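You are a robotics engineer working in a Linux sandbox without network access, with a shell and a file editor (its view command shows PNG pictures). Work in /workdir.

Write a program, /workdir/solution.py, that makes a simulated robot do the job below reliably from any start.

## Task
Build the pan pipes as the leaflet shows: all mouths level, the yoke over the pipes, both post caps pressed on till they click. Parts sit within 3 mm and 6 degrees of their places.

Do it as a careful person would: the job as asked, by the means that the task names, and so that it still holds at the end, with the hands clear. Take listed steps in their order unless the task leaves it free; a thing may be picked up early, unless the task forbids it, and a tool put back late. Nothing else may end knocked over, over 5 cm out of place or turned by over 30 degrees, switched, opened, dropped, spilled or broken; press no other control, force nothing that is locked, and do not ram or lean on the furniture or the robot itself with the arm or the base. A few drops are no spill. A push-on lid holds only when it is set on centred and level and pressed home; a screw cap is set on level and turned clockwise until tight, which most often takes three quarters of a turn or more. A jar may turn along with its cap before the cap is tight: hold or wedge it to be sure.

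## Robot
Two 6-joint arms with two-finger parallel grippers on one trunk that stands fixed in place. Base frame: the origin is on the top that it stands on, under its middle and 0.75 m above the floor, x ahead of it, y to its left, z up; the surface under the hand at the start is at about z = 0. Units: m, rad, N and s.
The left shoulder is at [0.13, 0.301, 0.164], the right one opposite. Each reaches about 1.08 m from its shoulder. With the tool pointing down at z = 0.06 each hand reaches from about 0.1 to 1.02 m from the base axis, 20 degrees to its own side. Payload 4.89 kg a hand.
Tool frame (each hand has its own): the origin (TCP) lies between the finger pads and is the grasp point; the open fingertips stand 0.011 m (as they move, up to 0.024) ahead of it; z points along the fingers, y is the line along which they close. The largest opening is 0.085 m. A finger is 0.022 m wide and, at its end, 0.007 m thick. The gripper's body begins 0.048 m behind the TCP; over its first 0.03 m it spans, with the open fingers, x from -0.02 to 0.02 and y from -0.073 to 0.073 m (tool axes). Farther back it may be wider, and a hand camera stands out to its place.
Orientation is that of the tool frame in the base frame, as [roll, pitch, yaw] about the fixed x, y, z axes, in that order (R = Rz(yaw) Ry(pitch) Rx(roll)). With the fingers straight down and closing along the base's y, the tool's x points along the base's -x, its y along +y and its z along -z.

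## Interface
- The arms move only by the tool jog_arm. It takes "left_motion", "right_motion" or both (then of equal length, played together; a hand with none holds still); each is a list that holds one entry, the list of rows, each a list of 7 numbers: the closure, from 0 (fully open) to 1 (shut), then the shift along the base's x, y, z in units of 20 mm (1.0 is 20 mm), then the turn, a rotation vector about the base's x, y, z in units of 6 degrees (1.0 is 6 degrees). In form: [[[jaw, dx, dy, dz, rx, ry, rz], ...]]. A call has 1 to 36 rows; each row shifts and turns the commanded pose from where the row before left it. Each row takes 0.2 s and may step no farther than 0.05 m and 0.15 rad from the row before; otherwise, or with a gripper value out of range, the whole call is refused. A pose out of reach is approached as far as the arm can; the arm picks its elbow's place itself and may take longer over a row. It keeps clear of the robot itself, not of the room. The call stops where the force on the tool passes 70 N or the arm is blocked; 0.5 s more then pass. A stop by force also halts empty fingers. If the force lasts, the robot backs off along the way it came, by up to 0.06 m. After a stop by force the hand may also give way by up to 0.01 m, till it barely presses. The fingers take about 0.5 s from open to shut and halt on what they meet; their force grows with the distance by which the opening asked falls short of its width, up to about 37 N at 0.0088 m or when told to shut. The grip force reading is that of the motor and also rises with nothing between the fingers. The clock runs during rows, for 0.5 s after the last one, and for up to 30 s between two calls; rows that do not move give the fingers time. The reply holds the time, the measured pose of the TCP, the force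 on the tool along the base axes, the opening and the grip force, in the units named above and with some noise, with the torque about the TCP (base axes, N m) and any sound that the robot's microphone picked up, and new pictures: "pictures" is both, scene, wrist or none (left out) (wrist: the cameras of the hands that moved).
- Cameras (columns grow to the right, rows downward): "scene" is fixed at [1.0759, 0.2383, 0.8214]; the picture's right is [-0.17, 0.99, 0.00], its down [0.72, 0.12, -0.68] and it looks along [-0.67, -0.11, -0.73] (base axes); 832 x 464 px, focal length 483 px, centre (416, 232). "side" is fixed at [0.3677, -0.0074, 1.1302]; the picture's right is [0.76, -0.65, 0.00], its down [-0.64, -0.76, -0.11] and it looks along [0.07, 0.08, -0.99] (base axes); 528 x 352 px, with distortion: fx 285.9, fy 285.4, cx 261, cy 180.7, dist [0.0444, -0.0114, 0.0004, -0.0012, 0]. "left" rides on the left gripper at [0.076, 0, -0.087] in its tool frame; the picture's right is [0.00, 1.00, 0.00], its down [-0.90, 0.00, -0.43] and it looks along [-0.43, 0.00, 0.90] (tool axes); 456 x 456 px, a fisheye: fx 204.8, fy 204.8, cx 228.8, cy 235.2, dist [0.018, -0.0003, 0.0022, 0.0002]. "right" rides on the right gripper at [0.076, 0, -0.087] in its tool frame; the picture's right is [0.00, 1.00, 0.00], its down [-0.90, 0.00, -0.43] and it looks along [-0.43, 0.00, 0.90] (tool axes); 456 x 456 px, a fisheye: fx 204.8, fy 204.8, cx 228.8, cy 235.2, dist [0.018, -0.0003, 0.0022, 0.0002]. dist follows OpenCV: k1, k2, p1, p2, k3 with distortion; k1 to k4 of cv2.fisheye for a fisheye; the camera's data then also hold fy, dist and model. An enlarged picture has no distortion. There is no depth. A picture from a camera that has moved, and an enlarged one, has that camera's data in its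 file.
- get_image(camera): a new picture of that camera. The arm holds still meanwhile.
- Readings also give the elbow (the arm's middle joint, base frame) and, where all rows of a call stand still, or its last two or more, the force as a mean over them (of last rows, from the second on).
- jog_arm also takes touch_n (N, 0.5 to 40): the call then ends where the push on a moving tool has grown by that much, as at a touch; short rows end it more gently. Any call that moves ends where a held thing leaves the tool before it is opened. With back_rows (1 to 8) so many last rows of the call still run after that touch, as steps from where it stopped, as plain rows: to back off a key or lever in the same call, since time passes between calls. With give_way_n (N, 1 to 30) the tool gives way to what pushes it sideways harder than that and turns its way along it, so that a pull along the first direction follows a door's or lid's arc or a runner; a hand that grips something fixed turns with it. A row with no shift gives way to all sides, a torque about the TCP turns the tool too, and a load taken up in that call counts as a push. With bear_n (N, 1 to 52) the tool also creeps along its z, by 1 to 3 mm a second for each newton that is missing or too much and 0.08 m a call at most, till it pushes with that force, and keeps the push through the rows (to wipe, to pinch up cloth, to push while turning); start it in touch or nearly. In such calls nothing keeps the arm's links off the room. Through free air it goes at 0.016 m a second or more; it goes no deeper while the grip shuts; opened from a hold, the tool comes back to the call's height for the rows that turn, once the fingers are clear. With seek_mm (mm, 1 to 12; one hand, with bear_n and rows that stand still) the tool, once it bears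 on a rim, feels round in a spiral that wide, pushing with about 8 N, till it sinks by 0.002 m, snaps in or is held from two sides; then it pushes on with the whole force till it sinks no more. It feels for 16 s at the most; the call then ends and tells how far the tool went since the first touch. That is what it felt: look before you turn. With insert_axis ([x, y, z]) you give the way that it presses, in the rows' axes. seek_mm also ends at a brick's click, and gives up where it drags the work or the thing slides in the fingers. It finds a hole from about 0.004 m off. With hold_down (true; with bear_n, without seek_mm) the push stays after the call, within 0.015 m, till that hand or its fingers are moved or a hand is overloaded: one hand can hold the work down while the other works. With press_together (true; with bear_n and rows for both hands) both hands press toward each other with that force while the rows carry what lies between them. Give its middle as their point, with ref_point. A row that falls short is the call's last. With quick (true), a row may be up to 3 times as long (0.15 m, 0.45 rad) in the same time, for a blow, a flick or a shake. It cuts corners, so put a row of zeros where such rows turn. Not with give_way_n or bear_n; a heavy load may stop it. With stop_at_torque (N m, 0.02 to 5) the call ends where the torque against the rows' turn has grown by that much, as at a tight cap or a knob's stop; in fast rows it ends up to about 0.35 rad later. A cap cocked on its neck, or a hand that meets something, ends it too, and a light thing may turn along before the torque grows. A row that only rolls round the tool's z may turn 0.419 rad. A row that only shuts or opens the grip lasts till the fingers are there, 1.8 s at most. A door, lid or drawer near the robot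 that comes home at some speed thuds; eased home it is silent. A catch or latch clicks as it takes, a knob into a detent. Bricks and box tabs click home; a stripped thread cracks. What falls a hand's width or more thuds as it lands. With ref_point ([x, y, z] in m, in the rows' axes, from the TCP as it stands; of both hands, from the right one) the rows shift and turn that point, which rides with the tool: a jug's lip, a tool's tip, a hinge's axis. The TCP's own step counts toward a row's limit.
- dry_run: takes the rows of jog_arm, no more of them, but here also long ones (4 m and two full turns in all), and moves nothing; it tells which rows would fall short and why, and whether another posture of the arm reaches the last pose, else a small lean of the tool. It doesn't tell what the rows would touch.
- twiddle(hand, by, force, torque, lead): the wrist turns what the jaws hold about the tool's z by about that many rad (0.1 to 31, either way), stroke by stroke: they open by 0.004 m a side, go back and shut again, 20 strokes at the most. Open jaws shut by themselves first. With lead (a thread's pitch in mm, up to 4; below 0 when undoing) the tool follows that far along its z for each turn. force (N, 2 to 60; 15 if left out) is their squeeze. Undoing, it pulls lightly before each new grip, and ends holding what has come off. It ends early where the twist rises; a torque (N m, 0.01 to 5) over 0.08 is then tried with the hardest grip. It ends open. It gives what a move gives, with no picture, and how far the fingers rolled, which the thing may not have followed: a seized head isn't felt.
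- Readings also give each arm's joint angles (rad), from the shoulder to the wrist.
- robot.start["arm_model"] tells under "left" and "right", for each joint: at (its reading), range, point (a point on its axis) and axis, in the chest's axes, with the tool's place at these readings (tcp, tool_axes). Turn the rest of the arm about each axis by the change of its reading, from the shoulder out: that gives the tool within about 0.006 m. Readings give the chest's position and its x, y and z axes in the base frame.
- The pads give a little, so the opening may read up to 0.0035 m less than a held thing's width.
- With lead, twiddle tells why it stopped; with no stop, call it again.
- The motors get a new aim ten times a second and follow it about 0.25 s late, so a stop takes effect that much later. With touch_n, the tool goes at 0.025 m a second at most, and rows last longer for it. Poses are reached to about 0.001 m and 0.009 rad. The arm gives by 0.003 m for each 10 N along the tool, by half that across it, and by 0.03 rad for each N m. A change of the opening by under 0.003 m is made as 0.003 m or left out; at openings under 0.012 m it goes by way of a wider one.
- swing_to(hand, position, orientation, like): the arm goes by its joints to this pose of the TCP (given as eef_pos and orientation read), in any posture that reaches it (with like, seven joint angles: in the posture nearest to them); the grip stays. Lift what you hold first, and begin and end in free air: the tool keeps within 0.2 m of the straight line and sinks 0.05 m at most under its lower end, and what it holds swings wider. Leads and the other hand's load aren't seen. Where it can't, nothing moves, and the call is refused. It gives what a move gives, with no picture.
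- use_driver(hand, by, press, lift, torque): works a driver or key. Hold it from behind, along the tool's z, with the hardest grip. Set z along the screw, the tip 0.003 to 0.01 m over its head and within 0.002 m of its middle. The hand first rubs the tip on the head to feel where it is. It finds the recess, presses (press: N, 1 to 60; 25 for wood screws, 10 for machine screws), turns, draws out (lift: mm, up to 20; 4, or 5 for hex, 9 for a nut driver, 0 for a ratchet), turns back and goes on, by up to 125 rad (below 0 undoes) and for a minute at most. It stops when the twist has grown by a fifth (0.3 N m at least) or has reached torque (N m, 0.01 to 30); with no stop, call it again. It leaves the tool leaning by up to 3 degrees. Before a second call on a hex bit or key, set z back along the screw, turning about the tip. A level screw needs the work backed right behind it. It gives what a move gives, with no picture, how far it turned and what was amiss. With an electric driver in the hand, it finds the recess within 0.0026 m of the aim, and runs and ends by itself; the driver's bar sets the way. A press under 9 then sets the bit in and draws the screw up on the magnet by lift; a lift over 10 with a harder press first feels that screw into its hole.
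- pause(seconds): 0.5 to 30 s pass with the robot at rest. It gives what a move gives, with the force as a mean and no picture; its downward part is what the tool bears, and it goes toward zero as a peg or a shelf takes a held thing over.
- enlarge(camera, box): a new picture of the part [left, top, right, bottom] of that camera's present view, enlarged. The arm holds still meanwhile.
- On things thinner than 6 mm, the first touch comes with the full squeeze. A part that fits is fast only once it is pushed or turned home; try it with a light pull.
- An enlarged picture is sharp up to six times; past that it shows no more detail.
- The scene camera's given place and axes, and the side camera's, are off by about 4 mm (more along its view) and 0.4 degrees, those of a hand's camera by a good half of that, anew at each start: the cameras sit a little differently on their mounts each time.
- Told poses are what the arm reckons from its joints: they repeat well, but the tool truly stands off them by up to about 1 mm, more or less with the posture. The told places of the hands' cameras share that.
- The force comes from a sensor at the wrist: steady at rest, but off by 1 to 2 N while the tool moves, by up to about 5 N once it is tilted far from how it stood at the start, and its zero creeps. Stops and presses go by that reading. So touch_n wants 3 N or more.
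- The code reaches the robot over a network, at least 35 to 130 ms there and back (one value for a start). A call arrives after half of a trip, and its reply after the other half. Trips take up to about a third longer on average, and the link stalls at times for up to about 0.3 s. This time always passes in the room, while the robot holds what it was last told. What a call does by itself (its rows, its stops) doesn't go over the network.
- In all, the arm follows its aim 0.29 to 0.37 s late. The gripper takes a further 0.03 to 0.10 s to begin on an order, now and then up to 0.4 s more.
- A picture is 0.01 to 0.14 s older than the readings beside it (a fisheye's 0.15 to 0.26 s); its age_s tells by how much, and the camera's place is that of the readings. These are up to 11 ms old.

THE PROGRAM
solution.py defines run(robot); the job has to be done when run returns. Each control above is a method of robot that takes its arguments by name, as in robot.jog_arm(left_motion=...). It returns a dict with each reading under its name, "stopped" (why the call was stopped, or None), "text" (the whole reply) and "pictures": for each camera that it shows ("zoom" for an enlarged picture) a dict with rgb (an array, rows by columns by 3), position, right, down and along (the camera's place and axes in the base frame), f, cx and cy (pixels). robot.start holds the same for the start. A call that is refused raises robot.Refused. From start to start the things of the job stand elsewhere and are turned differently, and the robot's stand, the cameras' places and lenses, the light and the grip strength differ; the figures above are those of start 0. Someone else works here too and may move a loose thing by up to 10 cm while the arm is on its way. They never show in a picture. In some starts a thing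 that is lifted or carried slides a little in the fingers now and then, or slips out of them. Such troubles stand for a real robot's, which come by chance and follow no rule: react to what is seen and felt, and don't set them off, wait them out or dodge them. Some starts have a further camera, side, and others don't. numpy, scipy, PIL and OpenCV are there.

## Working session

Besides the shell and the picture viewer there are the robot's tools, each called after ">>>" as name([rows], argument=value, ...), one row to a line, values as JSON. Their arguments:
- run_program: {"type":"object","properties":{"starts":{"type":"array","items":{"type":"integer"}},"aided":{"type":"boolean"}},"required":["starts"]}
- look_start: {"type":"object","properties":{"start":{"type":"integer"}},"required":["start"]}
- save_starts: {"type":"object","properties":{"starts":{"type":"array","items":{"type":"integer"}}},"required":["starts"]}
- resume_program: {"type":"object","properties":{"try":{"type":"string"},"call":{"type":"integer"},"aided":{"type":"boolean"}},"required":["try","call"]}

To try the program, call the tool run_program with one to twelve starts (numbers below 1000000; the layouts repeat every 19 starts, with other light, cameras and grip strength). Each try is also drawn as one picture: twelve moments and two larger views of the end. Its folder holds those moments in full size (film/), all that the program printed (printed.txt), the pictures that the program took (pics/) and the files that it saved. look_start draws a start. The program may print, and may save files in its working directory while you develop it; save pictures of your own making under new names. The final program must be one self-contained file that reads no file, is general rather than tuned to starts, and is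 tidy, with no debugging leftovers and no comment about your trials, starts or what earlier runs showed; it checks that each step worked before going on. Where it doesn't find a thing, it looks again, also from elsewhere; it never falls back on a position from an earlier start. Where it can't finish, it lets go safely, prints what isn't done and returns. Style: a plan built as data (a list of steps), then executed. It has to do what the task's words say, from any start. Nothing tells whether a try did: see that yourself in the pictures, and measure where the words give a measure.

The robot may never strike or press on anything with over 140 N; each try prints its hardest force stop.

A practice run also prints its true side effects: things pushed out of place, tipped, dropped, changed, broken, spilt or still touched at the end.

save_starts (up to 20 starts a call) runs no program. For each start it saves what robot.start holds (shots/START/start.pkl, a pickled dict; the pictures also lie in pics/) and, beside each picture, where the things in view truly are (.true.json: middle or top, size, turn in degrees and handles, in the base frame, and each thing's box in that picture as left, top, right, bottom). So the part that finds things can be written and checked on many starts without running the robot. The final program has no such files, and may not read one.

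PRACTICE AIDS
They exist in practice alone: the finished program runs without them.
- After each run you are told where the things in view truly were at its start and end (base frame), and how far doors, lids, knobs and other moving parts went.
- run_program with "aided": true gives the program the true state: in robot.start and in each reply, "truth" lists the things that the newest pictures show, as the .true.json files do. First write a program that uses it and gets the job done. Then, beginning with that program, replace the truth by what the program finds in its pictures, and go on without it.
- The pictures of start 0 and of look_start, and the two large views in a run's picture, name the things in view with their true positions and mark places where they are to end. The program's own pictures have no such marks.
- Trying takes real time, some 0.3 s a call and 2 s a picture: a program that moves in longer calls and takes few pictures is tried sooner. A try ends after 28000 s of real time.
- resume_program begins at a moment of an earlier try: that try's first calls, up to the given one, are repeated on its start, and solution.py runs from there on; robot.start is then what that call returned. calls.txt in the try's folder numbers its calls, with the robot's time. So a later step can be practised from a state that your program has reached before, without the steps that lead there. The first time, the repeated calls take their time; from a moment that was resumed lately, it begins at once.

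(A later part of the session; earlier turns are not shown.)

```bash
cd /workdir && cat src/a_head.py src/b_view.py src/c_arm.py
```

```text
"""Builds the pan pipes: nine pipes from the longest to the shortest, the yoke, the two post caps.

The hand cameras find the parts and are calibrated on the spot. Each part is measured again where
it lies and once more in the fingers, by fitting its outline to the picture's edges.
"""
import collections
import functools
import itertools

import cv2
import numpy as np
from scipy import ndimage
from scipy.optimize import least_squares, linear_sum_assignment
from scipy.spatial import cKDTree
from scipy.spatial.transform import Rotation

# ---------------------------------------------------------------- the kit (m)

BOARD_HALF = np.array([0.40, 0.17])
BOARD_TOP, BORDER = 0.009, 0.006
HOLDER_HALF, HOLDER_TOP = 0.016, 0.031

NOTES = ("do", "re", "mi", "fa", "sol", "la", "si", "high do", "high re")
LENGTHS = 0.16388 * 2 ** (-np.array([0, 2, 4, 5, 7, 9, 11, 12, 14]) / 12) + 0.010
PIPE_RADIUS, BORE_RADIUS = 0.008, 0.0059

# The frame's origin lies under its middle on the table; its x runs from the lowest socket to the highest.
FRAME_HALF, FRAME_PLATE = np.array([0.125, 0.04]), 0.022
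PITCH, STEP_HALF = 0.0205, 0.014
SOCKET_X = PITCH * np.arange(-4, 5)
SOCKET_RADIUS, SOCKET_DEPTH = 0.0082, 0.018
MOUTH_LEVEL = 0.197
RIMS = np.c_[SOCKET_X, np.zeros(9), MOUTH_LEVEL - LENGTHS + SOCKET_DEPTH]
POST_X, POST_RADIUS, SHOULDER = 0.106, 0.007, 0.155
PIN_RADIUS, PIN_TOP = 0.0029, 0.172

# A part's origin is the middle of its top; its z points up.
YOKE_HALF, YOKE_THICK, YOKE_REST = np.array([0.118, 0.016]), 0.008, 0.029
YOKE_CORNERS = np.array(list(itertools.product(*zip(-YOKE_HALF, YOKE_HALF), (-YOKE_THICK, 0))))
YOKE_HOLE, PIN_HOLE = 0.0093, 0.0037
CAP_RADIUS, CAP_HEIGHT = 0.008, 0.015

# ---------------------------------------------------------------- the hand (m, tool axes)

OPENING, FINGERTIP, WRIST_RADIUS = 0.085, 0.024, 0.07
CAMERA_PLACE = np.array([0.0754, 0.0, -0.087])
CAMERA_PITCH = 0.445


# ---------------------------------------------------------------- geometry

UP = np.array([0.0, 0.0, 1.0])


def turn(vector):
    return Rotation.from_rotvec(vector).as_matrix()


def turn_of(matrix):
    return Rotation.from_matrix(matrix).as_rotvec()


def unit(v):
    return v / np.linalg.norm(v, axis=-1, keepdims=True)


def wrap(angle):
    return (angle + np.pi) % (2 * np.pi) - np.pi


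def ring(radius, centre=(0, 0, 0), n=32):
    a = np.arange(n) * 2 * np.pi / n
    return np.c_[radius * np.cos(a), radius * np.sin(a), np.zeros(n)] + centre


def lathe(profile, centre=(0, 0, 0), n=48):
    """Points on a body of revolution; the profile lists (radius, height)."""
    return np.vstack([ring(r, UP * z + centre, n) for r, z in profile])


def polygon(corners, spacing):
    """Points all round a closed line through the corners."""
    return np.vstack([np.linspace(a, b, 1 + int(np.linalg.norm(b - a) / spacing), endpoint=False)
                      for a, b in zip(corners, np.roll(corners, -1, 0))])


def rectangle(half, height, spacing):
    return polygon(np.array([(*half * s, height) for s in ((1, 1), (-1, 1), (-1, -1), (1, -1))]), spacing)


def at_height(eye, points, height):
    """Where the rays from the eye through the points pass the height."""
    return eye + (points - eye) * (height - eye[2]) / (points - eye)[..., 2:]


class Pose:
    """A rigid placement: position p and axes R."""

    def __init__(self, p=(0, 0, 0), R=np.eye(3)):
        self.p, self.R = np.array(p, float), np.array(R, float)

    @staticmethod
    def flat(p, yaw=0.0):
        return Pose(p, turn(UP * yaw))

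    def __call__(self, points):
        return np.asarray(points, float) @ self.R.T + self.p

    def __mul__(self, other):
        return Pose(self(other.p), self.R @ other.R)

    def inverse(self):
        return Pose(-self.R.T @ self.p, self.R.T)

    def shifted(self, d):
        return Pose(self.p + d, self.R)

    def nudged(self, x):
        """Shifted by x[:3] along and turned by x[3:] about its own axes."""
        return self * Pose(x[:3], turn(x[3:]))

    @property
    def yaw(self):
        return np.arctan2(self.R[1, 0], self.R[0, 0])

    @property
    def lean(self):
        return np.arccos(np.clip(self.R[2, 2], -1, 1))


def leaning(yaw, lean):
    """Axes whose z leans toward the yaw; their y stays level."""
    return turn(UP * yaw) @ turn([0, lean, 0])


def posed(middle, axes, height):
    """The pose of a part of that height, given its middle."""
    return Pose(middle + axes[:, 2] * height / 2, axes)


# ---------------------------------------------------------------- pictures

class Lens:
    """What is learnt about a camera: its mounting error and its colour balance."""

    def __init__(self):
        self.error = np.zeros(6)
        self.gain = np.ones(3)
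        self.calibrated = False


class View:
    """A picture together with the camera that took it."""

    def __init__(self, picture, lens):
        self.picture, self.lens = picture, lens
        axes = np.array([picture["right"], picture["down"], picture["along"]]).T
        self.told = Pose(picture["position"], Rotation.from_matrix(axes).as_matrix())
        self.focal = np.array([picture["f"], picture.get("fy", picture["f"])])
        self.centre = np.array([picture["cx"], picture["cy"]]) - 0.5
        self.size = np.array(picture["rgb"].shape[1::-1])
        self.layers = {}

    @property
    def camera(self):
        return self.told.nudged(self.lens.error)

    def project(self, points):
        q = self.camera.inverse()(points)
        model, k = self.picture.get("model"), self.picture.get("dist")
        if model == "fisheye":
            r = np.maximum(np.hypot(q[..., 0], q[..., 1]), 1e-9)
            t = np.arctan2(r, q[..., 2])
            u = q[..., :2] * (t * np.polyval([*k[::-1], 1], t * t) / r)[..., None]
        else:
            u = q[..., :2] / np.maximum(q[..., 2:], 1e-3)
            if model == "radial":
                u = u * np.polyval([k[4], k[1], k[0], 1], np.minimum((u * u).sum(-1), 2))[..., None]
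        return u * self.focal + self.centre

    def shows(self, pixels, margin=2):
        inside = ((pixels >= margin) & (pixels < self.size - 1 - margin)).all(-1)
        if self.picture.get("model") == "fisheye":
            inside &= np.linalg.norm(pixels - self.centre, axis=-1) < 0.5 * self.size[0]
        return inside

    def clear(self, pixels):
        """Which pixels show the room, and not the camera's own open hand."""
        aside, down = np.moveaxis((pixels - self.centre) / self.focal, -1, 0)
        hand = (down > 0.29) | ((down > 0.09) & (abs(abs(aside) - 0.41) < 0.14))
        return self.shows(pixels, 4) & ~(hand & (self.picture.get("model") == "fisheye"))

    def layer(self, name):
        """One colour measure of the picture, in which the mat and the table are low."""
        if name not in self.layers:
            rgb = cv2.GaussianBlur(self.picture["rgb"].astype(np.float32), (0, 0), 0.7)
            r, g, b = (rgb * self.lens.gain.astype(np.float32)).transpose(2, 0, 1) / 255
            self.layers[name] = {
                "light": lambda: (r + g + b) / 3,
                "warm": lambda: (r - b) / (r + b + 0.15),
                "red": lambda: (r - g) / (r + g + 0.15),
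                "gold": lambda: (g - b) / (g + b + 0.15),
                "brass": lambda: np.clip(np.maximum((g - b) / (g + b + 0.05), rgb[..., 0] / 100 - 2.15), 0, 0.3),
            }[name]()
        return self.layers[name]

    def sample(self, name, pixels):
        return ndimage.map_coordinates(self.layer(name), [pixels[..., 1], pixels[..., 0]],
                                       order=1, mode="nearest")


# ---------------------------------------------------------------- fitting outlines to edges

class Outline:
    """Points of a part's model at which a colour measure falls along the given picture normals.

    Where the layer names several measures, they may change either way.
    """

    def __init__(self, view, layer, points, normals):
        self.view, self.layer, self.points, self.normals = view, layer, points, normals

    def only(self, keep):
        return Outline(self.view, self.layer, self.points[keep], self.normals[keep])


def loop(view, pose, layer, points, hole=False):
    """A closed convex edge round something bright in the layer, or round a hole in it."""
    u = view.project(pose(points))
    along = unit(unit(np.roll(u, -1, 0) - u) + unit(u - np.roll(u, 1, 0)))
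    normals = np.c_[along[:, 1], -along[:, 0]]
    outward = np.sign((normals * (u - u.mean(0))).sum())
    return Outline(view, layer, points, normals * (-outward if hole else outward))


def silhouette(view, pose, layer, points, spacing=0.002):
    """The contour that the view has of the convex body round the points."""
    hull = points[cv2.convexHull(view.project(pose(points)).astype(np.float32), returnPoints=False)[:, 0]]
    return loop(view, pose, layer, polygon(hull, spacing))


def in_clear(outline, pose):
    """The part of the outline that the camera's own hand doesn't hide."""
    return outline.only(outline.view.clear(outline.view.project(pose(outline.points))))


def in_sight(eye, points, obstacles):
    """Which of the points the obstacles, a tree of points, don't hide from the eye."""
    rays = points[:, None] + np.arange(0.006, 0.25, 0.004)[:, None] * unit(eye - points)[:, None]
    return np.isinf(obstacles.query(rays, distance_upper_bound=0.004)[0]).all(1)


def find_edges(outline, pose, reach, least):
    """The steepest fall within reach (m) of each point; returns the points kept and their pixels."""
    view, world = outline.view, pose(outline.points)
    u = view.project(world)
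    per_metre = np.linalg.norm(view.project(world + view.camera.R[:, 0] * 1e-4) - u, axis=1) / 1e-4
    span = np.maximum(reach * per_metre, 2.0)
    steps = np.linspace(-1, 1, 41)
    lines = u[:, None] + (span[:, None] * steps)[..., None] * outline.normals[:, None]
    offset = outline.normals[:, None] * 0.75
    falls = [view.sample(name, lines - offset) - view.sample(name, lines + offset) for name in outline.layer.split()]
    fall = falls[0] if len(falls) == 1 else np.linalg.norm(falls, axis=0)
    best = np.clip((fall * (1 - 0.4 * steps ** 2)).argmax(1), 1, len(steps) - 2)
    rows = np.arange(len(u))
    for _ in range(4):
        best = np.clip(best + np.sign(fall[rows, best + 1] - fall[rows, best - 1]).astype(int)
                       * (np.maximum(fall[rows, best + 1], fall[rows, best - 1]) > fall[rows, best]),
                       1, len(steps) - 2)
    a, b, c = (fall[rows, best + k] for k in (-1, 0, 1))
    shown = view.shows(u, 4)
    keep = shown & (b >= np.maximum(a, c)) & (b > least)
    where = steps[best] + (steps[1] - steps[0]) * 0.5 * (a - c) / np.minimum(a - 2 * b + c, -1e-9)
    pixels = u + (where * span)[:, None] * outline.normals
    return outline.only(keep), pixels[keep], per_metre[keep], shown.sum()


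def fit_pose(pose, outlines, doubt, reaches=(0.003, 0.002, 0.001, 0.0007), least=0.012, snug=0.0004):
    """Moves the pose till outlines(pose) lie on the pictures' edges.

    doubt holds the expected error along and about the pose's own axes; 0 fixes that motion.
    Returns the pose and the share of outline points that have an edge within snug (m).
    """
    doubt = np.array(doubt, float)
    free, x, share = doubt > 0, np.zeros(6), 0.0
    for reach in reaches:
        now = pose.nudged(x)
        found = [find_edges(o, now, reach, least) for o in outlines(now) if len(o.points)]
        if sum(len(pixels) for _, pixels, _, _ in found) < 8:
            return now, 0.0

        def misses(x):
            placed = pose.nudged(x)
            return np.concatenate([((o.view.project(placed(o.points)) - pixels) * o.normals).sum(1) / scale
                                   for o, pixels, scale, _ in found])

        for _ in range(5):
            miss = misses(x)
            slope = np.array([(misses(x + 1e-6 * e) - miss) / 1e-6 for e in np.eye(6)[free]]).T
            weight = 1 / (0.0003 ** 2 * (1 + (miss / (0.25 * reach)) ** 2))
            prior = 1 / doubt[free] ** 2
            x[free] -= np.linalg.solve(slope.T * weight @ slope + np.diag(prior),
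                                       slope.T @ (weight * miss) + prior * x[free])
        share = (abs(misses(x)) < snug).sum() / max(1, sum(shown for *_, shown in found))
    return pose.nudged(x), share


# ---------------------------------------------------------------- arms

class Trouble(Exception):
    """A step did not work out."""


def tool_axes(heading, tilt=0.0):
    """Fingers down, the camera on the heading's side; a tilt swings the fingers toward that side."""
    return turn(UP * heading) @ np.diag([1.0, -1.0, -1.0]) @ turn([0, tilt, 0])


def heading_of(axes):
    return np.arctan2(axes[0, 1], -axes[1, 1]) % (2 * np.pi)


def tilt_of(axes):
    return np.arctan2(axes[2, 0], -axes[2, 2])


def clipped(v, most):
    return v * min(1.0, most / max(np.linalg.norm(v), 1e-12))


class Arm:
    """One arm with its gripper and camera; it keeps track of the commanded pose."""

    MOUNT = Pose(CAMERA_PLACE, turn([0, -CAMERA_PITCH, 0]) @ turn(UP * np.pi / 2))
    JOINTS = [0, 1, 3, 4, 5, 6]

    def __init__(self, robot, side, readings):
        self.robot, self.side, self.readings = robot, side, readings
        self.lens = Lens()
        self.fisheye = robot.start["pictures"][side]
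        self.aim, self.jaw, self.holding, self.clicks = self.pose, 0.0, False, 0
        model = robot.start["arm_model"][side]
        chest = Pose(readings["chest position"], np.array(readings["chest axes"]).T)
        self.rest = np.array(model["at"])[self.JOINTS]
        self.limits = np.array(model["range"])[self.JOINTS]
        self.points = chest(np.array(model["point"])[self.JOINTS])
        self.axes = unit(np.array(model["axis"])[self.JOINTS] @ chest.R.T)
        self.tool = chest * Pose(model["tcp"], Rotation.from_matrix(np.array(model["tool_axes"]).T).as_matrix())
        self.base = self.points[0] * [1, 1, 0]

    # -- readings

    def read(self, name):
        return np.array(self.readings[f"{self.side}_{name}"])

    @property
    def pose(self):
        return Pose(self.read("eef_pos"), Rotation.from_euler("xyz", self.read("orientation")).as_matrix())

    @property
    def width(self):
        return float(self.read("grip_width"))

    # -- kinematics

    def chain(self, angles):
        """The tool's pose, and a point and the axis of each joint."""
        moved, points, axes = Pose(), [], []
        for point, axis, angle in zip(self.points, self.axes, angles - self.rest):
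            points.append(moved(point))
            axes.append(moved.R @ axis)
            spin = turn(axis * angle)
            moved = moved * Pose(point - spin @ point, spin)
        return moved * self.tool, np.array(points), np.array(axes)

    def solve(self, goal):
        """Joint angles for the pose in the present posture, or None where there are none."""
        angles = self.rest.copy()
        for waypoint in self.route(self.tool, goal, 0.1, 0.4, sweep=True) + [goal] * 6:
            tool, points, axes = self.chain(angles)
            miss = np.r_[waypoint.p - tool.p, turn_of(waypoint.R @ tool.R.T)]
            slope = np.r_[np.cross(axes, tool.p - points).T, axes.T]
            angles += clipped(np.linalg.solve(slope.T @ slope + 1e-5 * np.eye(6), slope.T @ miss), 0.9)
        inside = (angles > self.limits[:, 0] + 0.1) & (angles < self.limits[:, 1] - 0.1)
        return angles if np.linalg.norm(miss) < 1e-3 and inside.all() and angles[2] > 0.3 else None

    def links(self, angles):
        """Points along the middle of the forearm and the wrist."""
        joints = self.chain(angles)[1][2:]
        return np.vstack([np.linspace(a, b, 12) for a, b in zip(joints, joints[1:])])

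    def route(self, start, goal, step, swing, sweep=False):
        """Evenly spaced poses up to the goal: on a straight line, or sweeping round the arm's base."""
        headings = heading_of(start.R), heading_of(goal.R)
        leans = [turn(-UP * h) @ pose.R for h, pose in zip(headings, (start, goal))]
        lean = turn_of(leans[1] @ leans[0].T)
        a, b = (complex(*(pose.p - self.base)[:2]) for pose in (start, goal))
        arc = np.angle(b / a)
        length = np.linalg.norm(goal.p - start.p)
        if sweep:
            length = np.linalg.norm([arc * max(abs(a), abs(b)), abs(b) - abs(a), goal.p[2] - start.p[2]])
        angle = np.hypot(headings[1] - headings[0], np.linalg.norm(lean))
        count = int(max(1, np.ceil(length / step), np.ceil(angle / swing)))
        poses = []
        for t in np.arange(1, count + 1) / count:
            p = start.p + t * (goal.p - start.p)
            if sweep:
                c = (abs(a) + t * (abs(b) - abs(a))) * np.exp(1j * (np.angle(a) + t * arc))
                p[:2] = self.base[:2] + [c.real, c.imag]
            poses.append(Pose(p, turn(UP * (headings[0] + t * (headings[1] - headings[0]))) @ turn(t * lean) @ leans[0]))
        return poses

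    def rows(self, poses):
        return [[float(v) for v in (self.jaw, *((b.p - a.p) / 0.02), *(turn_of(b.R @ a.R.T) / np.radians(6)))]
                for a, b in zip([self.aim] + poses, poses)]

    # -- motion

    def follow(self, poses, **options):
        """Runs through the poses, one a row; returns the last reply."""
        for first in range(0, len(poses), 36):
            part = poses[first:first + 36]
            reply = self.robot.jog_arm(**{f"{self.side}_motion": [self.rows(part)]}, **options)
            self.readings.update(reply)
            self.clicks += any(sound in str(reply.get("heard")) for sound in ("snap", "click"))
            if reply.get("heard"): print("   HEARD", reply["heard"], reply["time"], self.pose.p * 1000)  # dev
            if reply["stopped"]: print("   STOP", reply["time"], self.pose.p * 1000, (self.pose.p - poses[-1].p) * 1000, self.read("contact_force"), self.read("wrist_torque") * 100)  # dev
            now = self.pose
            if reply["stopped"] or "bear_n" in options:
                nearest = min(part, key=lambda q: np.linalg.norm(q.p - now.p) + np.linalg.norm(turn_of(q.R @ now.R.T)))
                self.aim = Pose(now.p, nearest.R)
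            else:
                self.aim = part[-1]
            # The arm rests within a small band round its command; what lies beyond is the command's own drift.
            self.aim = Pose(now.p + clipped(self.aim.p - now.p, 0.0012),
                            turn(clipped(turn_of(self.aim.R @ now.R.T), 0.008)) @ now.R)
            if self.holding and self.width < 0.010:
                self.holding = False
                print("   SLIP", reply["time"], self.pose.p * 1000, reply["stopped"])  # dev
                raise Trouble("the part slipped out of the fingers")
            if reply["stopped"]:
                break
        return reply

    def path(self, goals, step=0.035, sweep=False):
        poses = [self.aim]
        for goal in goals:
            poses += self.route(poses[-1], goal, step, 0.13, sweep)
        return poses[1:]

    def move(self, *goals, step=0.035, sweep=False, **options):
        """Moves through free air and comes to rest."""
        for _ in range(3):
            reply = self.follow(self.path(goals, step, sweep) + [goals[-1]] * 4, **options)
            if reply["stopped"]:
                break
            if np.linalg.norm(self.pose.p - goals[-1].p) < 0.002:
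                return
            print("   again", (self.pose.p - goals[-1].p) * 1000)  # dev
            goals = goals[-1:]
        raise Trouble(f"the {self.side} hand fell short: {reply['stopped'] or 'out of reach'}")

    def travel(self, goal, height):
        """Rises to the height, sweeps over to the goal and comes down on it."""
        self.move(*self.arch(goal, height), sweep=True)

    def arch(self, goal, height):
        return [Pose([*pose.p[:2], max(height, pose.p[2])], pose.R) for pose in (self.aim, goal)] + [goal]

    def set_opening(self, width):
        self.jaw = float(np.clip(1 - width / OPENING, 0, 1))
        self.holding = self.holding and width == 0
        self.follow([self.aim] * 3)

    def objection(self, *goals):
        """Why the arm could not go through the goals from here, or None."""
        poses = [self.aim]
        for goal in goals:
            poses += self.route(poses[-1], goal, 0.15, 0.6, True)
        reply = self.robot.dry_run(**{f"{self.side}_motion": [self.rows(poses[1:])]})
        return reply.get(f"{self.side} hand would fall short")

    # -- camera

    def look(self):
        return View(self.robot.get_image(camera=self.side)["pictures"][self.side], self.lens)

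    def zoom(self, points, margin=0.008):
        """An enlarged picture that holds the points."""
        camera = self.pose * self.MOUNT
        whole = View({**self.fisheye, "position": camera.p, "right": camera.R[:, 0],
                      "down": camera.R[:, 1], "along": camera.R[:, 2]}, self.lens)
        u = whole.project((np.atleast_2d(points)[:, None] + ring(margin, n=8)).reshape(-1, 3))
        low = np.clip(np.floor(u.min(0)), 0, whole.size - 16)
        high = np.clip(np.ceil(u.max(0)), low + 16, whole.size)
        reply = self.robot.enlarge(camera=self.side, box=[int(v) for v in (*low, *high)])
        return View(reply["pictures"]["zoom"], self.lens)

    def camera_over(self, point, height, heading):
        """The tool pose that puts the camera straight over the point, the TCP at the height."""
        axes = tool_axes(heading)
        return Pose([*(np.array(point)[:2] - (axes @ CAMERA_PLACE)[:2]), height], axes)
```

```bash
cd /workdir && cat src/d_find.py
```

```text
# ---------------------------------------------------------------- finding the parts from afar

MAT_COLOUR = np.array([110.0, 116.0, 132.0])


class Grid:
    """A level raster, on which views are laid over one another."""

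    def __init__(self, pose, half, cell):
        x, y = np.meshgrid(*(np.arange(-h, h + cell / 2, cell) for h in half), indexing="ij")
        self.pose, self.cell = pose, cell
        self.points = pose(np.stack([x, y, 0 * x], -1)) * [1, 1, 0]

    def stack(self, views, layer, height):
        """The layer in each view, as if all lay at the height; NaN where a view doesn't show the place."""
        sheets = []
        for view in views:
            pixels = view.project(self.points + UP * height)
            sheets.append(np.where(view.clear(pixels), view.sample(layer, pixels), np.nan))
        return np.array(sheets, np.float32)

    def near(self, pose, half):
        return (abs(pose.inverse()(self.points)[..., :2]) < half).all(-1)

    def mean(self, values, mask):
        """The mean of the known values under the mask, moved to each cell; NaN where few are known."""
        known, kernel = np.isfinite(values), mask.astype(np.float32) / mask.sum()
        total, share = (cv2.filter2D(v.astype(np.float32), -1, kernel, borderType=cv2.BORDER_CONSTANT)
                        for v in (np.where(known, values, 0), known))
        return np.where(share > 0.4, total / np.maximum(share, 0.4), np.nan)

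    def stencil(self, radius, yaw=0.0):
        n = int(np.ceil(radius / self.cell))
        x, y = np.mgrid[-n:n + 1, -n:n + 1] * self.cell
        return x * np.cos(yaw) + y * np.sin(yaw), y * np.cos(yaw) - x * np.sin(yaw)

    def rectangle(self, values, half, band):
        """The place where a rectangle stands out most from the band round it, and by how much."""
        best, contrast = None, -np.inf
        for yaw in np.radians(np.arange(-90, 90, 3)):
            x, y = self.stencil(np.linalg.norm(half + band), yaw)
            beyond = np.maximum(abs(x) - half[0], abs(y) - half[1])
            score = np.nan_to_num(self.mean(values, beyond < 0) - self.mean(values, (beyond > 0) & (beyond < band)), nan=-1)
            if score.max() > contrast:
                best, contrast = Pose.flat(self.points.reshape(-1, 3)[score.argmax()], self.pose.yaw + yaw), score.max()
        return best, contrast

    def spots(self, values, inner, outer):
        """How much small round things stand out, at the cells where they do most; 0 elsewhere."""
        distance = np.hypot(*self.stencil(outer))
        score = np.nan_to_num(self.mean(values, distance < inner)
                              - self.mean(values, (distance > outer - 0.004) & (distance <= outer)))
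        return score * (score == ndimage.maximum_filter(score, footprint=distance < outer))


def ranked(sheets, share):
    """For each cell, the value that this share of the views which show it fall short of."""
    count = np.isfinite(sheets).sum(0)
    index = np.round(share * np.maximum(count - 1, 0)).astype(int)
    return np.take_along_axis(np.sort(sheets, 0), index[None], 0)[0]


def find_board(views):
    """The blue mat that the kit is laid out on."""
    grid = Grid(Pose((0.45, 0.1, 0)), (0.45, 0.9), 0.01)
    votes = []
    for warmth in grid.stack(views, "warm", BOARD_TOP):
        if np.isfinite(warmth).any():
            blue = np.nanquantile(warmth, 0.6) - warmth
            votes.append(np.where(np.isfinite(blue) & (blue > -0.07), (blue > 0.045) & (blue < 0.2), np.nan))
    board, contrast = grid.rectangle(np.nan_to_num(ranked(np.array(votes), 0.6), nan=0.4), BOARD_HALF, 0.04)
    return board if contrast > 0.4 else None


def balance(views, board):
    """Sets the camera's gains so that the mat gets its known colour."""
    points = Grid(board, BOARD_HALF - 0.02, 0.01).points.reshape(-1, 3) + UP * BOARD_TOP
    colours = []
    for view in views:
        pixels = view.project(points)
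        u = pixels[view.clear(pixels)].round().astype(int)
        colours.append(view.picture["rgb"][u[:, 1], u[:, 0]].astype(float))
        view.layers.clear()
    colours = np.vstack(colours)
    blue = colours[:, 2] / (colours[:, 0] + 10)
    views[0].lens.gain = MAT_COLOUR / np.median(colours[blue > np.quantile(blue, 0.3)], 0)


def fit_board(views, board):
    """The board's exact place, from where the mat meets its wooden border."""
    def outlines(pose):
        edge = rectangle(BOARD_HALF - BORDER, BOARD_TOP, 0.02)
        return [in_clear(loop(view, pose, "warm", edge, hole=True), pose) for view in views]

    return fit_pose(board, outlines, [0.02, 0.02, 0, 0, 0, 0.05], (0.02, 0.014, 0.008))[0]


def floor_at(board, point):
    return BOARD_TOP if (abs(board.inverse()(point)[:2]) < BOARD_HALF + 0.003).all() else 0.0


def find_frame(views, board, filled, yaw):
    """The frame's rough place. The dark sockets tell its ends apart; once some are filled, its last yaw does."""
    grid = Grid(board, BOARD_HALF + 0.08, 0.003)
    values = np.clip(ranked(grid.stack(views, "warm", FRAME_PLATE), 0.3), -0.05, 0.1)
    frame, contrast = grid.rectangle(values, FRAME_HALF, 0.015)
    print("find frame", frame.p * 1000, np.degrees(frame.yaw), contrast)  # dev
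    if contrast < 0.06:
        return None
    if filled:
        return frame * Pose.flat((0, 0, 0), np.pi * (np.cos(frame.yaw - yaw) < 0))

    def darkness(pose):
        middles, rims = pose(RIMS), pose(RIMS[:, None] + [(0, -0.011, 0), (0, 0.011, 0)])
        return sum(((view.sample("light", view.project(rims)).mean(1) - view.sample("light", view.project(middles)))
                    * view.clear(view.project(middles))).sum() for view in views)

    shifts = [(dx, dy, 0) for dx in np.arange(-2, 3) * 0.003 for dy in np.arange(-2, 3) * 0.003]
    return max((frame * Pose.flat(shift, spin) for shift in shifts for spin in (0, np.pi)), key=darkness)


def find_yoke(views, board, frame):
    """The yoke's rough pose, on its sleepers or flat on the board."""
    grid, height = Grid(board, BOARD_HALF + 0.12, 0.003), YOKE_REST - 0.005
    values = np.clip(ranked(grid.stack(views, "red", height), 0.6), -0.03, 0.1)
    values[grid.near(frame, FRAME_HALF + 0.01)] = np.nan
    rough, contrast = grid.rectangle(values, YOKE_HALF, 0.012)

    def outlines(pose):
        return [in_clear(silhouette(view, pose, "red", YOKE_CORNERS, 0.004), pose) for view in views]

    yoke, share = fit_pose(rough.shifted(UP * height), outlines, [0.005, 0.005, 0.005, 0, 0.002, 0.03],
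                           (0.008, 0.005, 0.003), least=0.008, snug=0.001)
    print("find yoke", yoke.p * 1000, np.degrees(yoke.yaw), np.degrees(yoke.lean), contrast, share)  # dev
    return yoke if contrast > 0.025 else None


def mouth_score(views, middles, core=0.001):
    """How much the places look like a pipe's mouth, in the three views that see them most steeply."""
    scores, slants = [], []
    for view in views:
        bore, rim = (view.project(middles[..., None, :] + ring(r, n=n)) for r, n in ((core, 4), (0.007, 8)))
        bright, clear = np.sort(view.sample("light", rim), -1)[..., :6].mean(-1), view.clear(rim).all(-1)
        golden = np.clip(np.sort(view.sample("gold", rim), -1)[..., :6].mean(-1) / 0.15, 0, 1)
        scores.append(clear * golden * (bright - view.sample("light", bore).mean(-1)) / (bright + 0.1))
        slants.append(np.where(clear, unit(middles - view.camera.p)[..., 2], 0))
    return np.take_along_axis(np.array(scores), np.argsort(slants, 0)[:3], 0).mean(0)


def shaft_score(views, mouth):
    """How golden the pipe under a mouth shows in slanting views, its colour band aside; it may lean a little."""
    depths = np.r_[0.008, 0.012, np.linspace(0.04, mouth[2] - 0.02, 8)]
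    points = mouth + (np.vstack([ring(0, n=1), ring(0.07, n=6), ring(0.14, n=12)]) - UP)[:, None] * depths[:, None]
    golden = []
    for view in views:
        pixels = view.project(points)
        shown = view.clear(pixels) & (unit(view.camera.p - mouth)[2] < 0.87)
        golden.append(np.where(shown, view.sample("gold", pixels) > 0.1, np.nan))
    return np.nan_to_num(ranked(np.array(golden), 0.3)).mean(1).max()


def find_pipes(views, board, frame, lengths, others=()):
    """The mouths of the pipes of these lengths that stand apart from the frame and the others; None where none shows."""
    grid = Grid(board, BOARD_HALF + 0.12, 0.002)
    golden = np.min([ranked(grid.stack(views, "gold", z), 0.4) for z in (0.025, 0.045, 0.06)], 0) > 0.1
    taken = np.any([grid.near(frame, FRAME_HALF)] + [grid.near(pose, 0.014) for pose in others], 0)
    places = grid.points[ndimage.binary_dilation(golden, iterations=4) & ~taken]
    middles = places[:, None] + UP * np.arange(0.072, 0.2, 0.003)[:, None]
    scores, mouths, merits = mouth_score(views, middles), [], []
    while len(mouths) < len(lengths) + 2 and scores.size and scores.max() > 0.2:
        best = np.unravel_index(scores.argmax(), scores.shape)
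        fine = middles[best] + np.mgrid[-2:3, -2:3, -4:5].reshape(3, -1).T * 0.0007
        mouth = fine[mouth_score(views, fine, 0.0025).argmax()]
        if shaft_score(views, mouth) > 0.55:
            mouths.append(mouth)
            merits.append(scores[best])
            scores[np.linalg.norm(places - places[best[0]], axis=1) < 0.022] = 0
        scores[np.linalg.norm(middles - middles[best], axis=-1) < 0.01] = 0
    print("mouths", np.array([(*m * 1000, s * 100) for s, m in zip(merits, mouths)]).T)  # dev
    heights = np.array([mouth[2] - floor_at(board, mouth) for mouth in mouths])

    def match(offset):
        misfit = abs(heights - offset - np.array(lengths)[:, None])
        gain = np.where(misfit < 0.0045, np.array(merits) - 30 * misfit, 0)
        pairs = {i: k for i, k in zip(*linear_sum_assignment(gain, maximize=True)) if gain[i, k] > 0}
        return sum(gain[pair] for pair in pairs.items()), pairs

    offsets = [-0.003] if views[0].lens.calibrated else np.arange(-0.016, 0.016, 0.001)
    pairs = max(map(match, offsets), key=lambda result: result[0])[1]
    return [mouths[pairs[i]] if i in pairs else None for i in range(len(lengths))]


def mask_known(views, known):
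    """Gives each view a layer "stray": its gold, but NaN where it shows the hand or one of the known points."""
    for view in views:
        hidden, pixels = np.zeros(view.size[::-1], bool), view.project(known)
        hidden[tuple(pixels[view.shows(pixels)].round().astype(int).T[::-1])] = True
        clear = view.clear(np.dstack(np.meshgrid(*map(np.arange, view.size))))
        view.layers["stray"] = np.where(clear & ~ndimage.binary_dilation(hidden, np.ones((5, 5))), view.layer("gold"), np.nan)


def find_fallen_pipe(views, board, known, length):
    """The rough pose of a pipe that lies or leans any way, clear of the known points; its ends may be mixed up."""
    mask_known(views, known)
    signs = [np.nan_to_num(np.sign(view.layer("stray") - np.where(view.layer("light") > 0.65, 0.06, 0.15))) for view in views]

    def support(points):
        votes = np.array([ndimage.map_coordinates(sign, np.moveaxis(view.project(points), -1, 0)[::-1], order=0)
                          for view, sign in zip(views, signs)], np.int8)
        return np.where(points[..., 2] > 0.002, votes.sum(0) / (abs(votes).sum(0) + 2), -1)

    places = Grid(board, BOARD_HALF + (0.12, 0.2), 0.006).points.reshape(-1, 3)
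    layers = [places + UP * height for height in np.arange(0.008, 0.17, 0.006)]
    seeds = np.vstack([layer[support(layer) > 0.3] for layer in layers])
    pairs = cKDTree(seeds).query_pairs(length, output_type="ndarray")
    ends = seeds[pairs[np.linalg.norm(np.diff(seeds[pairs], axis=1)[:, 0], axis=1) > 0.03]]
    if not len(ends):
        return None
    ends, along = ends[::1 + len(ends) // 1500], np.linspace(-0.5, 0.5, 16)[:, None] * length
    axes = unit(ends[:, 1] - ends[:, 0])
    middles = ends.mean(1) + np.linspace(-0.3, 0.3, 9)[:, None, None] * length * axes
    scores = np.maximum(support(middles[..., None, :] + along * axes[:, None]), -0.3).mean(-1)
    best = np.unravel_index(scores.argmax(), scores.shape)
    axis = axes[best[1]] * np.copysign(1, axes[best[1], 2])
    print("fallen", middles[best] * 1000, np.degrees([np.arctan2(axis[1], axis[0]), np.arccos(axis[2])]), round(scores.max(), 2), len(seeds))  # dev
    return posed(middles[best], leaning(np.arctan2(axis[1], axis[0]), np.arccos(axis[2])), length) if scores.max() > 0.2 else None


def find_caps(views, board, frame, known):
    """The tops of small golden things that stand clear of the known points, the plainest first."""
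    grid, found, low = Grid(board, BOARD_HALF + 0.14, 0.002), [], cKDTree(known[known[:, 2] < 0.06, :2])
    mask_known(views, known)
    floors = np.select([grid.near(frame, FRAME_HALF), grid.near(board, BOARD_HALF + 0.003)], [FRAME_PLATE, BOARD_TOP])
    for floor in (0.0, BOARD_TOP, FRAME_PLATE):
        values = np.minimum(ranked(grid.stack(views, "stray", floor + 0.008), 0.4), 0.25)
        scores = grid.spots(values, 0.006, 0.017) * (floors == floor)
        found += [(score, place + UP * (floor + CAP_HEIGHT))
                  for score, place in zip(scores[scores > 0.06], grid.points[scores > 0.06]) if low.query(place[:2])[0] > 0.005]
    print("caps", [(round(float(s), 2), p * 1000) for s, p in sorted(found, key=lambda f: -f[0])][:6])  # dev
    tops = []
    for _, top in sorted(found, key=lambda f: -f[0]):
        if all(np.linalg.norm(top - other) > 2 * CAP_RADIUS for other in tops):
            tops.append(top)
    return tops
```

```bash
cd /workdir && cat src/e_parts.py
```

```text
# ---------------------------------------------------------------- the parts' shapes

TILTS = np.radians([0, 15, 22, 30, 38, 45])
SKIM = BOARD_TOP - 0.0015


def block(low, high, spacing=0.005):
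    """Points that fill a box."""
    axes = [np.linspace(a, b, 2 + int(abs(b - a) / spacing)) for a, b in zip(low, high)]
    return np.stack(np.meshgrid(*axes), -1).reshape(-1, 3)


def column(radius, low, high, centre=(0, 0, 0)):
    return lathe([(radius, z) for z in np.linspace(low, high, 2 + int((high - low) / 0.005))], centre, 12)


def frame_body():
    steps = [block((x - PITCH / 2, -STEP_HALF, 0), (x + PITCH / 2, STEP_HALF, z)) for x, _, z in RIMS]
    posts = [column(POST_RADIUS, 0, PIN_TOP, (x, 0, 0)) for x in (-POST_X, POST_X)]
    return np.vstack([block((*-FRAME_HALF, 0), (*FRAME_HALF, FRAME_PLATE)), *steps, *posts])


def over_steps(points, eye):
    """Which points of the frame no higher step hides from the eye (frame axes)."""
    rays = points[:, None] + np.linspace(0.002, 0.12, 60)[:, None] * unit(eye - points)[:, None]
    step = np.round(rays[..., 0] / PITCH).astype(int) + 4
    inside = (step >= 0) & (step < 9) & (abs(rays[..., 1]) < STEP_HALF + 0.001)
    return ~(inside & (rays[..., 2] < RIMS[np.clip(step, 0, 8), 2] + 0.001)).any(1)


def hole_outlines(view, pose, layer, middle, radius, depth):
    """What shows of a hole's bottom: the parts of its upper and lower edge that lie within the other."""
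    eye, ends = pose.inverse()(view.camera.p), (middle, middle - UP * depth)
    edges = [loop(view, pose, layer, ring(radius, end), hole=True) for end in ends]
    return [edge.only(np.linalg.norm(at_height(eye, edge.points, other[2]) - other, axis=1) < radius - 0.0003)
            for edge, other in zip(edges, ends[::-1])]


def socket_outline(view, frame, index):
    rim = loop(view, frame, "light", ring(SOCKET_RADIUS, RIMS[index]), hole=True)
    return rim.only(over_steps(rim.points, frame.inverse()(view.camera.p)))


def pin_outline(view, frame, end, yoked):
    profile = [(PIN_RADIUS, SHOULDER + 0.001 + yoked * 0.004), (PIN_RADIUS, PIN_TOP - 0.0007), (PIN_RADIUS - 0.0007, PIN_TOP)]
    return silhouette(view, frame, "gold", lathe(profile, (end * POST_X, 0, 0), 24), 0.0005)


def mouth_outline(view, pose, middle=(0, 0, 0)):
    return loop(view, pose, "light", ring(BORE_RADIUS, middle), hole=True)


class Part:
    """A part of the kit, with its place in the frame's axes and its pose while it is not fitted there.

    WIDTH is what the fingers close on, GAPE how far they open, BITE how far down they take it.
    The hand may tilt by MOST_TILT to fit the part, and down to LEAST_TILT to set it on the board.
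    A part that has been handled may be in its place already, or have fallen over.
    """

    MOST_TILT, LEAST_TILT = 0.9, -1.0

    def __init__(self, name, height, place):
        self.name, self.height, self.foot, self.place = name, height, -UP * height, Pose(place)
        self.pose, self.handled, self.fitted = None, False, False

    @property
    def middle(self):
        return self.pose(self.foot / 2)

    @property
    def askew(self):
        return False

    def headings(self):
        return np.radians(np.arange(15, 350, 7.5))

    def approaches(self):
        """The ways to take the part, as (cost, heading, tilt)."""
        return [(0.5 * (tilt > 0) + tilt, heading, tilt) for heading in self.headings() for tilt in TILTS]

    def grasps(self, floor, heading, tilt):
        """The tool poses that take the part from that side, the best first."""
        asides = (0, 0.003, -0.003, 0.006, -0.006)
        if tilt:
            asides = sorted((0.005, 0.007, 0.009), key=lambda aside: abs(aside - 0.015 * tilt))
        return [fingertips_at(self.pose.p - UP * self.BITE, floor, heading, tilt, aside)
                for aside in ([0.011] if floor == SKIM else asides)]

    def caught(self, views, home):
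        """The pose at which the views show the part in its place or stuck above it; None if they don't."""
        fits = [fit_pose(home.nudged(np.array([0, 0, rise, 0, pitch, 0])),
                         lambda pose: [edge for view in views for edge in self.marks(view, pose)],
                         [0.002, 0.002, 0.003, 0, 0.02 * (len(self.PITCHES) > 1), 0], (0.002, 0.001, 0.0007))
                for rise in self.RISES for pitch in self.PITCHES]
        pose, share = max(fits, key=lambda fit: fit[1])
        print("  caught", self.name, (pose.p - home.p) * 1000, round(np.degrees(pose.lean), 1), round(share, 2))  # dev
        return pose if share > self.LEAST_SHARE else None


def can_stand(grip):
    """Whether the wrist can turn a part upright that has these axes in the tool's."""
    return grip[2, 2] < -0.57 and abs(grip[1, 2]) < 0.15


class RoundPart(Part):
    """A part that may fall over. It is then taken at a slant, from which a turn of the wrist stands it up.

    SHARES tell how far from its top it may be taken then, SIDES from which sides.
    """

    @property
    def askew(self):
        return self.pose.lean > 0.06

    def toward_foot(self):
        return np.arctan2(-self.pose.R[1, 2], -self.pose.R[0, 2]) % (2 * np.pi)

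    def approaches(self):
        if not self.askew:
            return super().approaches()
        ways = []
        for side, tilt in itertools.product(np.radians(self.SIDES), [*TILTS, np.radians(52)]):
            heading = (self.toward_foot() + side) % (2 * np.pi)
            grip = tool_axes(heading, tilt).T @ self.pose.R
            from_underneath = side == 0 and tilt > self.pose.lean
            if grip[2, 2] < 0.8 and not from_underneath:
                cost = 0.2 * max(tilt, np.arccos(-grip[2, 2])) if can_stand(grip) else 0.4 + tilt
                ways.append((cost + 0.3 * abs(np.sin(2 * side)), heading, tilt))
        return ways

    def grasps(self, floor, heading, tilt):
        if not self.askew:
            return super().grasps(floor, heading, tilt)
        return [fingertips_at(self.pose(self.foot * share) - UP * depth, floor, heading, tilt, 0.014 * tilt)
                for share in self.SHARES for depth in (0.006, 0.004)]

    def contours(self, views, obstacles=None):
        """The part's contours in the views, as a function of its pose, without what the obstacles hide."""
        def outlines(pose):
            edges = [silhouette(view, pose, self.LAYER, self.shape) for view in views]
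            return edges if obstacles is None else [
                edge.only(in_sight(edge.view.camera.p, pose(edge.points), obstacles)) for edge in edges]

        return outlines

    def spot(self, arm, reach):
        if not self.askew:
            return self.spot_standing(arm, reach)
        view = arm.zoom(self.pose([(0, 0, 0), self.foot]), 0.02)
        _, share = fit_pose(self.pose, self.contours([view]), [0.0005] * 3 + [0] * 3, (0.002, 0.001), snug=0.001)
        print("  lying", round(share, 2))  # dev
        return self.pose if share > 0.25 else None


class Pipe(RoundPart):
    WIDTH, GAPE, BITE, MOST_TILT = 2 * PIPE_RADIUS, 0.038, 0.036, 0.1
    LAYER, SHARES, SIDES = "gold", (0.45, 0.35, 0.55, 0.25, 0.65, 0.15, 0.75, 0.85), (0, 180)
    DOUBT_IN_HAND = [0.003, 0.003, 0.003, 0.03, 0.03, 0]
    SINKS, SWINGS = (0, 0.006, 0.012, 0.018, -0.006), (0, 0.05, -0.05, 0.1, -0.1, 0.15, -0.15)
    RISES, PITCHES, LEAST_SHARE = np.arange(0, 0.022, 0.004), (0,), 0.75

    def __init__(self, index):
        super().__init__(f"{NOTES[index]} pipe", LENGTHS[index], (SOCKET_X[index], 0, MOUTH_LEVEL))
        self.body = column(PIPE_RADIUS, -self.height, 0)
        self.shape = lathe([(PIPE_RADIUS - 0.001, -self.height), (PIPE_RADIUS, 0.001 - self.height), (PIPE_RADIUS, 0)])

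    def marks(self, view, pose):
        return [mouth_outline(view, pose)]

    def spot_standing(self, arm, reach):
        view = arm.zoom(self.pose.p, reach + 0.01)
        seen = spot_mouth(view, self.pose.p, reach)
        if seen is None or abs(seen[2] - self.pose.p[2]) > max(0.004, 0.4 * reach):
            return None
        return Pose(at_height(view.camera.p, seen, self.pose.p[2]))

    def band(self, views, obstacles, pose):
        """How plainly the views show the colour band that is near the mouth."""
        steps = []
        for view in views:
            axis = pose(-UP * (np.array([0.006, 0.018, 0.031])[:, None] + np.linspace(-0.002, 0.002, 5))[..., None])
            across = np.cross(pose.R[:, 2], view.camera.p - pose.p)
            skin = axis + PIPE_RADIUS * unit(np.cross(across, pose.R[:, 2]))
            if in_sight(view.camera.p, skin[:, 2], obstacles).all():
                colours = np.array([view.sample(name, view.project(skin)).mean(1) for name in ("red", "gold")])
                steps.append(np.linalg.norm(np.diff(colours), axis=0).min())
        return np.median(steps or 0.02)

    def attitude(self, views, obstacles):
        """The fallen pipe's pose in these views, and the share of its contours that they bear out."""
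        pose, share = fit_pose(self.pose, self.contours(views, obstacles), [0.01, 0.01, 0.01, 0.1, 0.1, 0],
                               (0.012, 0.008, 0.005, 0.003, 0.002, 0.001), snug=0.0007)
        ends = [posed(pose(self.foot / 2), leaning(np.arctan2(z[1], z[0]), np.arccos(z[2])), self.height)
                for z in (pose.R[:, 2], -pose.R[:, 2])]
        print("  attitude", pose(self.foot / 2) * 1000, np.degrees(pose.lean), round(share, 2), [round(float(self.band(views, obstacles, e)), 3) for e in ends])  # dev
        return max(ends, key=lambda end: self.band(views, obstacles, end)), share

    def look_in_hand(self, arm, pose):
        top, bottom = arm.zoom(pose.p, 0.018), arm.zoom(pose([self.foot, self.foot + UP * 0.03]), 0.035)

        def outlines(pose):
            side = silhouette(bottom, pose, self.LAYER, self.shape)
            return [mouth_outline(top, pose), side.only(side.points[:, 2] < 0.04 - self.height)]

        return outlines


class Yoke(Part):
    WIDTH, GAPE, BITE = 2 * YOKE_HALF[1], 0.046, 0.018
    DOUBT_IN_HAND = [0.004, 0.001, 0.002, 0.001, 0.004, 0.01]
    SINKS, SWINGS = (0, 0.005), (0, 0.05, -0.05, 0.1, -0.1)
    RISES, PITCHES, LEAST_SHARE = (0, 0.004, 0.009, 0.017, 0.042), (0, 0.04, -0.04, 0.085, -0.085), 0.4

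    def __init__(self):
        super().__init__("yoke", YOKE_THICK, (0, 0, SHOULDER + YOKE_THICK))
        self.body = block((*-YOKE_HALF, -YOKE_THICK), (*YOKE_HALF, 0))

    def headings(self):
        return (self.pose.yaw + np.array([0, np.pi])) % (2 * np.pi)

    def marks(self, view, pose):
        layer = "light red"
        holes = [(x, YOKE_HOLE) for x in SOCKET_X] + [(x, PIN_HOLE) for x in (-POST_X, POST_X)]
        return [silhouette(view, pose, layer, YOKE_CORNERS, 0.003)] + [
            edge for x, radius in holes for edge in hole_outlines(view, pose, layer, np.array([x, 0, 0]), radius, YOKE_THICK)]

    def look(self, arm, pose, margin):
        """Outlines of the half that lies on the camera's side."""
        end = np.sign(pose.R[:, 0] @ arm.pose.R[:, 0])
        view = arm.zoom(pose([(end * 0.035, 0, 0), (end * YOKE_HALF[0], 0, 0)]), margin)
        return lambda pose: [edge.only(end * edge.points[:, 0] > 0.02) for edge in self.marks(view, pose)]

    def spot(self, arm, reach):
        outlines = self.look(arm, self.pose, 0.025)
        reaches = [r for r in (0.006, 0.004, 0.002, 0.001, 0.0007) if r < reach / 2]
        pose, share = fit_pose(self.pose, outlines, [0.005, 0.005, 0.003, 0, 0.01, 0.03], reaches)
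        print("  yoke", pose.p * 1000, np.degrees(pose.yaw), np.degrees(pose.lean), round(share, 2))  # dev
        return pose if share > 0.4 else None

    def look_in_hand(self, arm, pose):
        return self.look(arm, pose, 0.025)


class Cap(RoundPart):
    WIDTH, GAPE, BITE, MOST_TILT, LEAST_TILT = 2 * CAP_RADIUS, 0.032, 0.0125, 0.1, np.radians(-15)
    LAYER, SHARES, SIDES = "brass", (0.47,), np.arange(0, 360, 15)
    DOUBT_IN_HAND = [0.0007, 0.0007, 0.002, 0, 0, 0]
    SINKS, SWINGS = (0,), (0,)
    RISES, PITCHES, LEAST_SHARE = (0, 0.004, 0.008), (0,), 0.55

    def __init__(self, end):
        super().__init__("post cap", CAP_HEIGHT, (end * POST_X, 0, SHOULDER + YOKE_THICK + CAP_HEIGHT))
        self.body, self.clicked = column(CAP_RADIUS, -CAP_HEIGHT, 0), False
        self.shape = lathe([(CAP_RADIUS, -CAP_HEIGHT), (CAP_RADIUS, -0.0055), (0.0077, -0.0035), (0.0069, -0.0019),
                            (0.0057, -0.0008), (0.004, -0.0003), (0.001, 0)])

    def marks(self, view, pose):
        return [silhouette(view, pose, self.LAYER, self.shape)]

    def search(self, views, pose, reach):
        """The level shift of the pose, within reach, at which the cap's contour shows best, and how well."""
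        shifts, scores = Grid(Pose(), (reach, reach), 0.0005).points.reshape(-1, 1, 3), []
        for edge in self.contours(views)(pose):
            view, pixels = edge.view, edge.view.project(pose(edge.points) + shifts)
            step = edge.normals * 0.0006 * view.focal / np.linalg.norm(pose.p - view.camera.p)
            falls = view.sample(self.LAYER, pixels - step) - view.sample(self.LAYER, pixels + step)
            scores.append(np.clip(falls / 0.1, 0, 1).mean(1))
        scores = np.mean(scores, 0)
        return pose.shifted(shifts[scores.argmax(), 0]), scores.max()

    def spot_standing(self, arm, reach):
        view = arm.zoom(self.pose([(0, 0, 0), self.foot]), reach + 0.014)
        rough, score = self.search([view], self.pose, reach)
        pose, share = fit_pose(rough, self.contours([view]), [0.001, 0.001, 0, 0, 0, 0], (0.001, 0.0007), snug=0.0006)
        print("  cap", pose.p * 1000, round(score, 2), round(share, 2))  # dev
        return pose if share > 0.5 and score > 0.65 else None

    def attitude(self, views, obstacles):
        """The pose, standing or lying any way round, that fits these views best, and the share that they bear out."""
        fits = []
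        for axes in [np.eye(3)] + [leaning(yaw, np.pi / 2) for yaw in np.radians(np.arange(0, 360, 15))]:
            rough, _ = self.search(views, posed(self.middle, axes, self.height), 0.006)
            doubt = [0.001, 0.001, 0.001, 0.1 * (rough.lean > 1), 0, 0]
            fits.append(fit_pose(rough, self.contours(views, obstacles), doubt, (0.001, 0.0007), snug=0.0003))
        pose, share = max(fits, key=lambda fit: fit[1])  # dev
        print("  attitude", pose(self.foot / 2) * 1000, np.degrees(pose.lean), np.array([s for _, s in fits]) * 100 // 1)  # dev
        return max(fits, key=lambda fit: fit[1])

    def look_in_hand(self, arm, pose):
        view = arm.zoom(pose([(0, 0, 0), self.foot]), 0.018)

        def outlines(pose):
            edge = silhouette(view, pose, self.LAYER, self.shape, 0.0005)
            between_pads = abs((pose(edge.points) - pose.p) @ arm.pose.R[:, 1]) < 0.0065
            return [edge.only(between_pads & (edge.points[:, 2] < 0.001 - CAP_HEIGHT))]

        return outlines


def spot_mouth(view, guess, reach):
    """Where the view shows a pipe's mouth near the guess; None if it doesn't."""
    places = Grid(Pose(guess), (reach, reach), 0.001).points.reshape(-1, 3) + UP * guess[2]
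    scores = mouth_score([view], places, 0.0045)
    for _ in range(4):
        if scores.max() > 0.12:
            place = places[scores.argmax()]
            pose, share = fit_pose(Pose(place), lambda pose: [mouth_outline(view, pose)], [0.006, 0.006, 0.006, 0, 0, 0])
            print("  spot", (at_height(view.camera.p, pose.p, guess[2]) - guess) * 1000, round((pose.p - guess)[2] * 1000, 1), round(scores.max(), 2), round(share, 2))  # dev
            if share > 0.7 and abs(pose.p[2] - guess[2]) < 0.012:
                return pose.p
            scores[np.linalg.norm(places - place, axis=1) < 0.004] = 0
    return None


def fingertips_at(point, floor, heading, tilt, aside):
    """The tool pose that has the point so far aside of the fingertips' middle, away from the camera.

    The fingertips' lower corners stay above the floor.
    """
    axes, height = tool_axes(heading, tilt), max(point[2], floor + 0.002 + (0.011 - aside) * np.sin(tilt))
    return Pose([*point[:2], height] - axes @ (-aside, 0, FINGERTIP), axes)


def tool_for(grip, top, heading, yaw=None):
    """The tool pose that holds a part upright with its top there; grip is the part's pose in tool axes."""
    spin = heading - heading_of(grip.R.T)
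    if yaw is not None:
        spin = yaw + np.pi * np.round((spin - yaw) / np.pi)
    return Pose.flat(top, spin) * grip.inverse()


def hand_boxes(gape):
    """Boxes (low, high) round the hand, in tool axes, for fingers that stand so far apart."""
    half = gape / 2
    fingers = [((-wide, s * half, back), (wide, s * (half + thick), front)) for s in (-1, 1)
               for wide, thick, back, front in ((0.011, 0.008, 0.019, 0.023), (0.011, 0.015, -0.016, 0.019),
                                                (0.014, 0.033, -0.048, -0.014))]
    rest = [((-0.02, -0.066, -0.085), (0.02, 0.066, -0.04)), ((-0.04, -0.04, -0.24), (0.04, 0.04, -0.07)),
            ((-0.054, -0.025, -0.118), (0.097, 0.025, -0.08))]
    return [(np.minimum(a, b), np.maximum(a, b)) for a, b in fingers + rest]


@functools.cache
def hand_points(gape):
    return np.vstack([block(low, high, 0.02) for low, high in hand_boxes(gape)])


def clearance(tool, gape, obstacles):
    """How near the hand comes to the obstacles' points, up to 0.03 m."""
    points = tool.inverse()(obstacles)
    points = points[(abs(points - (0.02, 0, -0.11)) < (0.11, 0.1, 0.17)).all(1)]
    return min(np.linalg.norm(np.maximum(np.maximum(low - points, points - high), 0), axis=1).min(initial=0.03)
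               for low, high in hand_boxes(gape))
```

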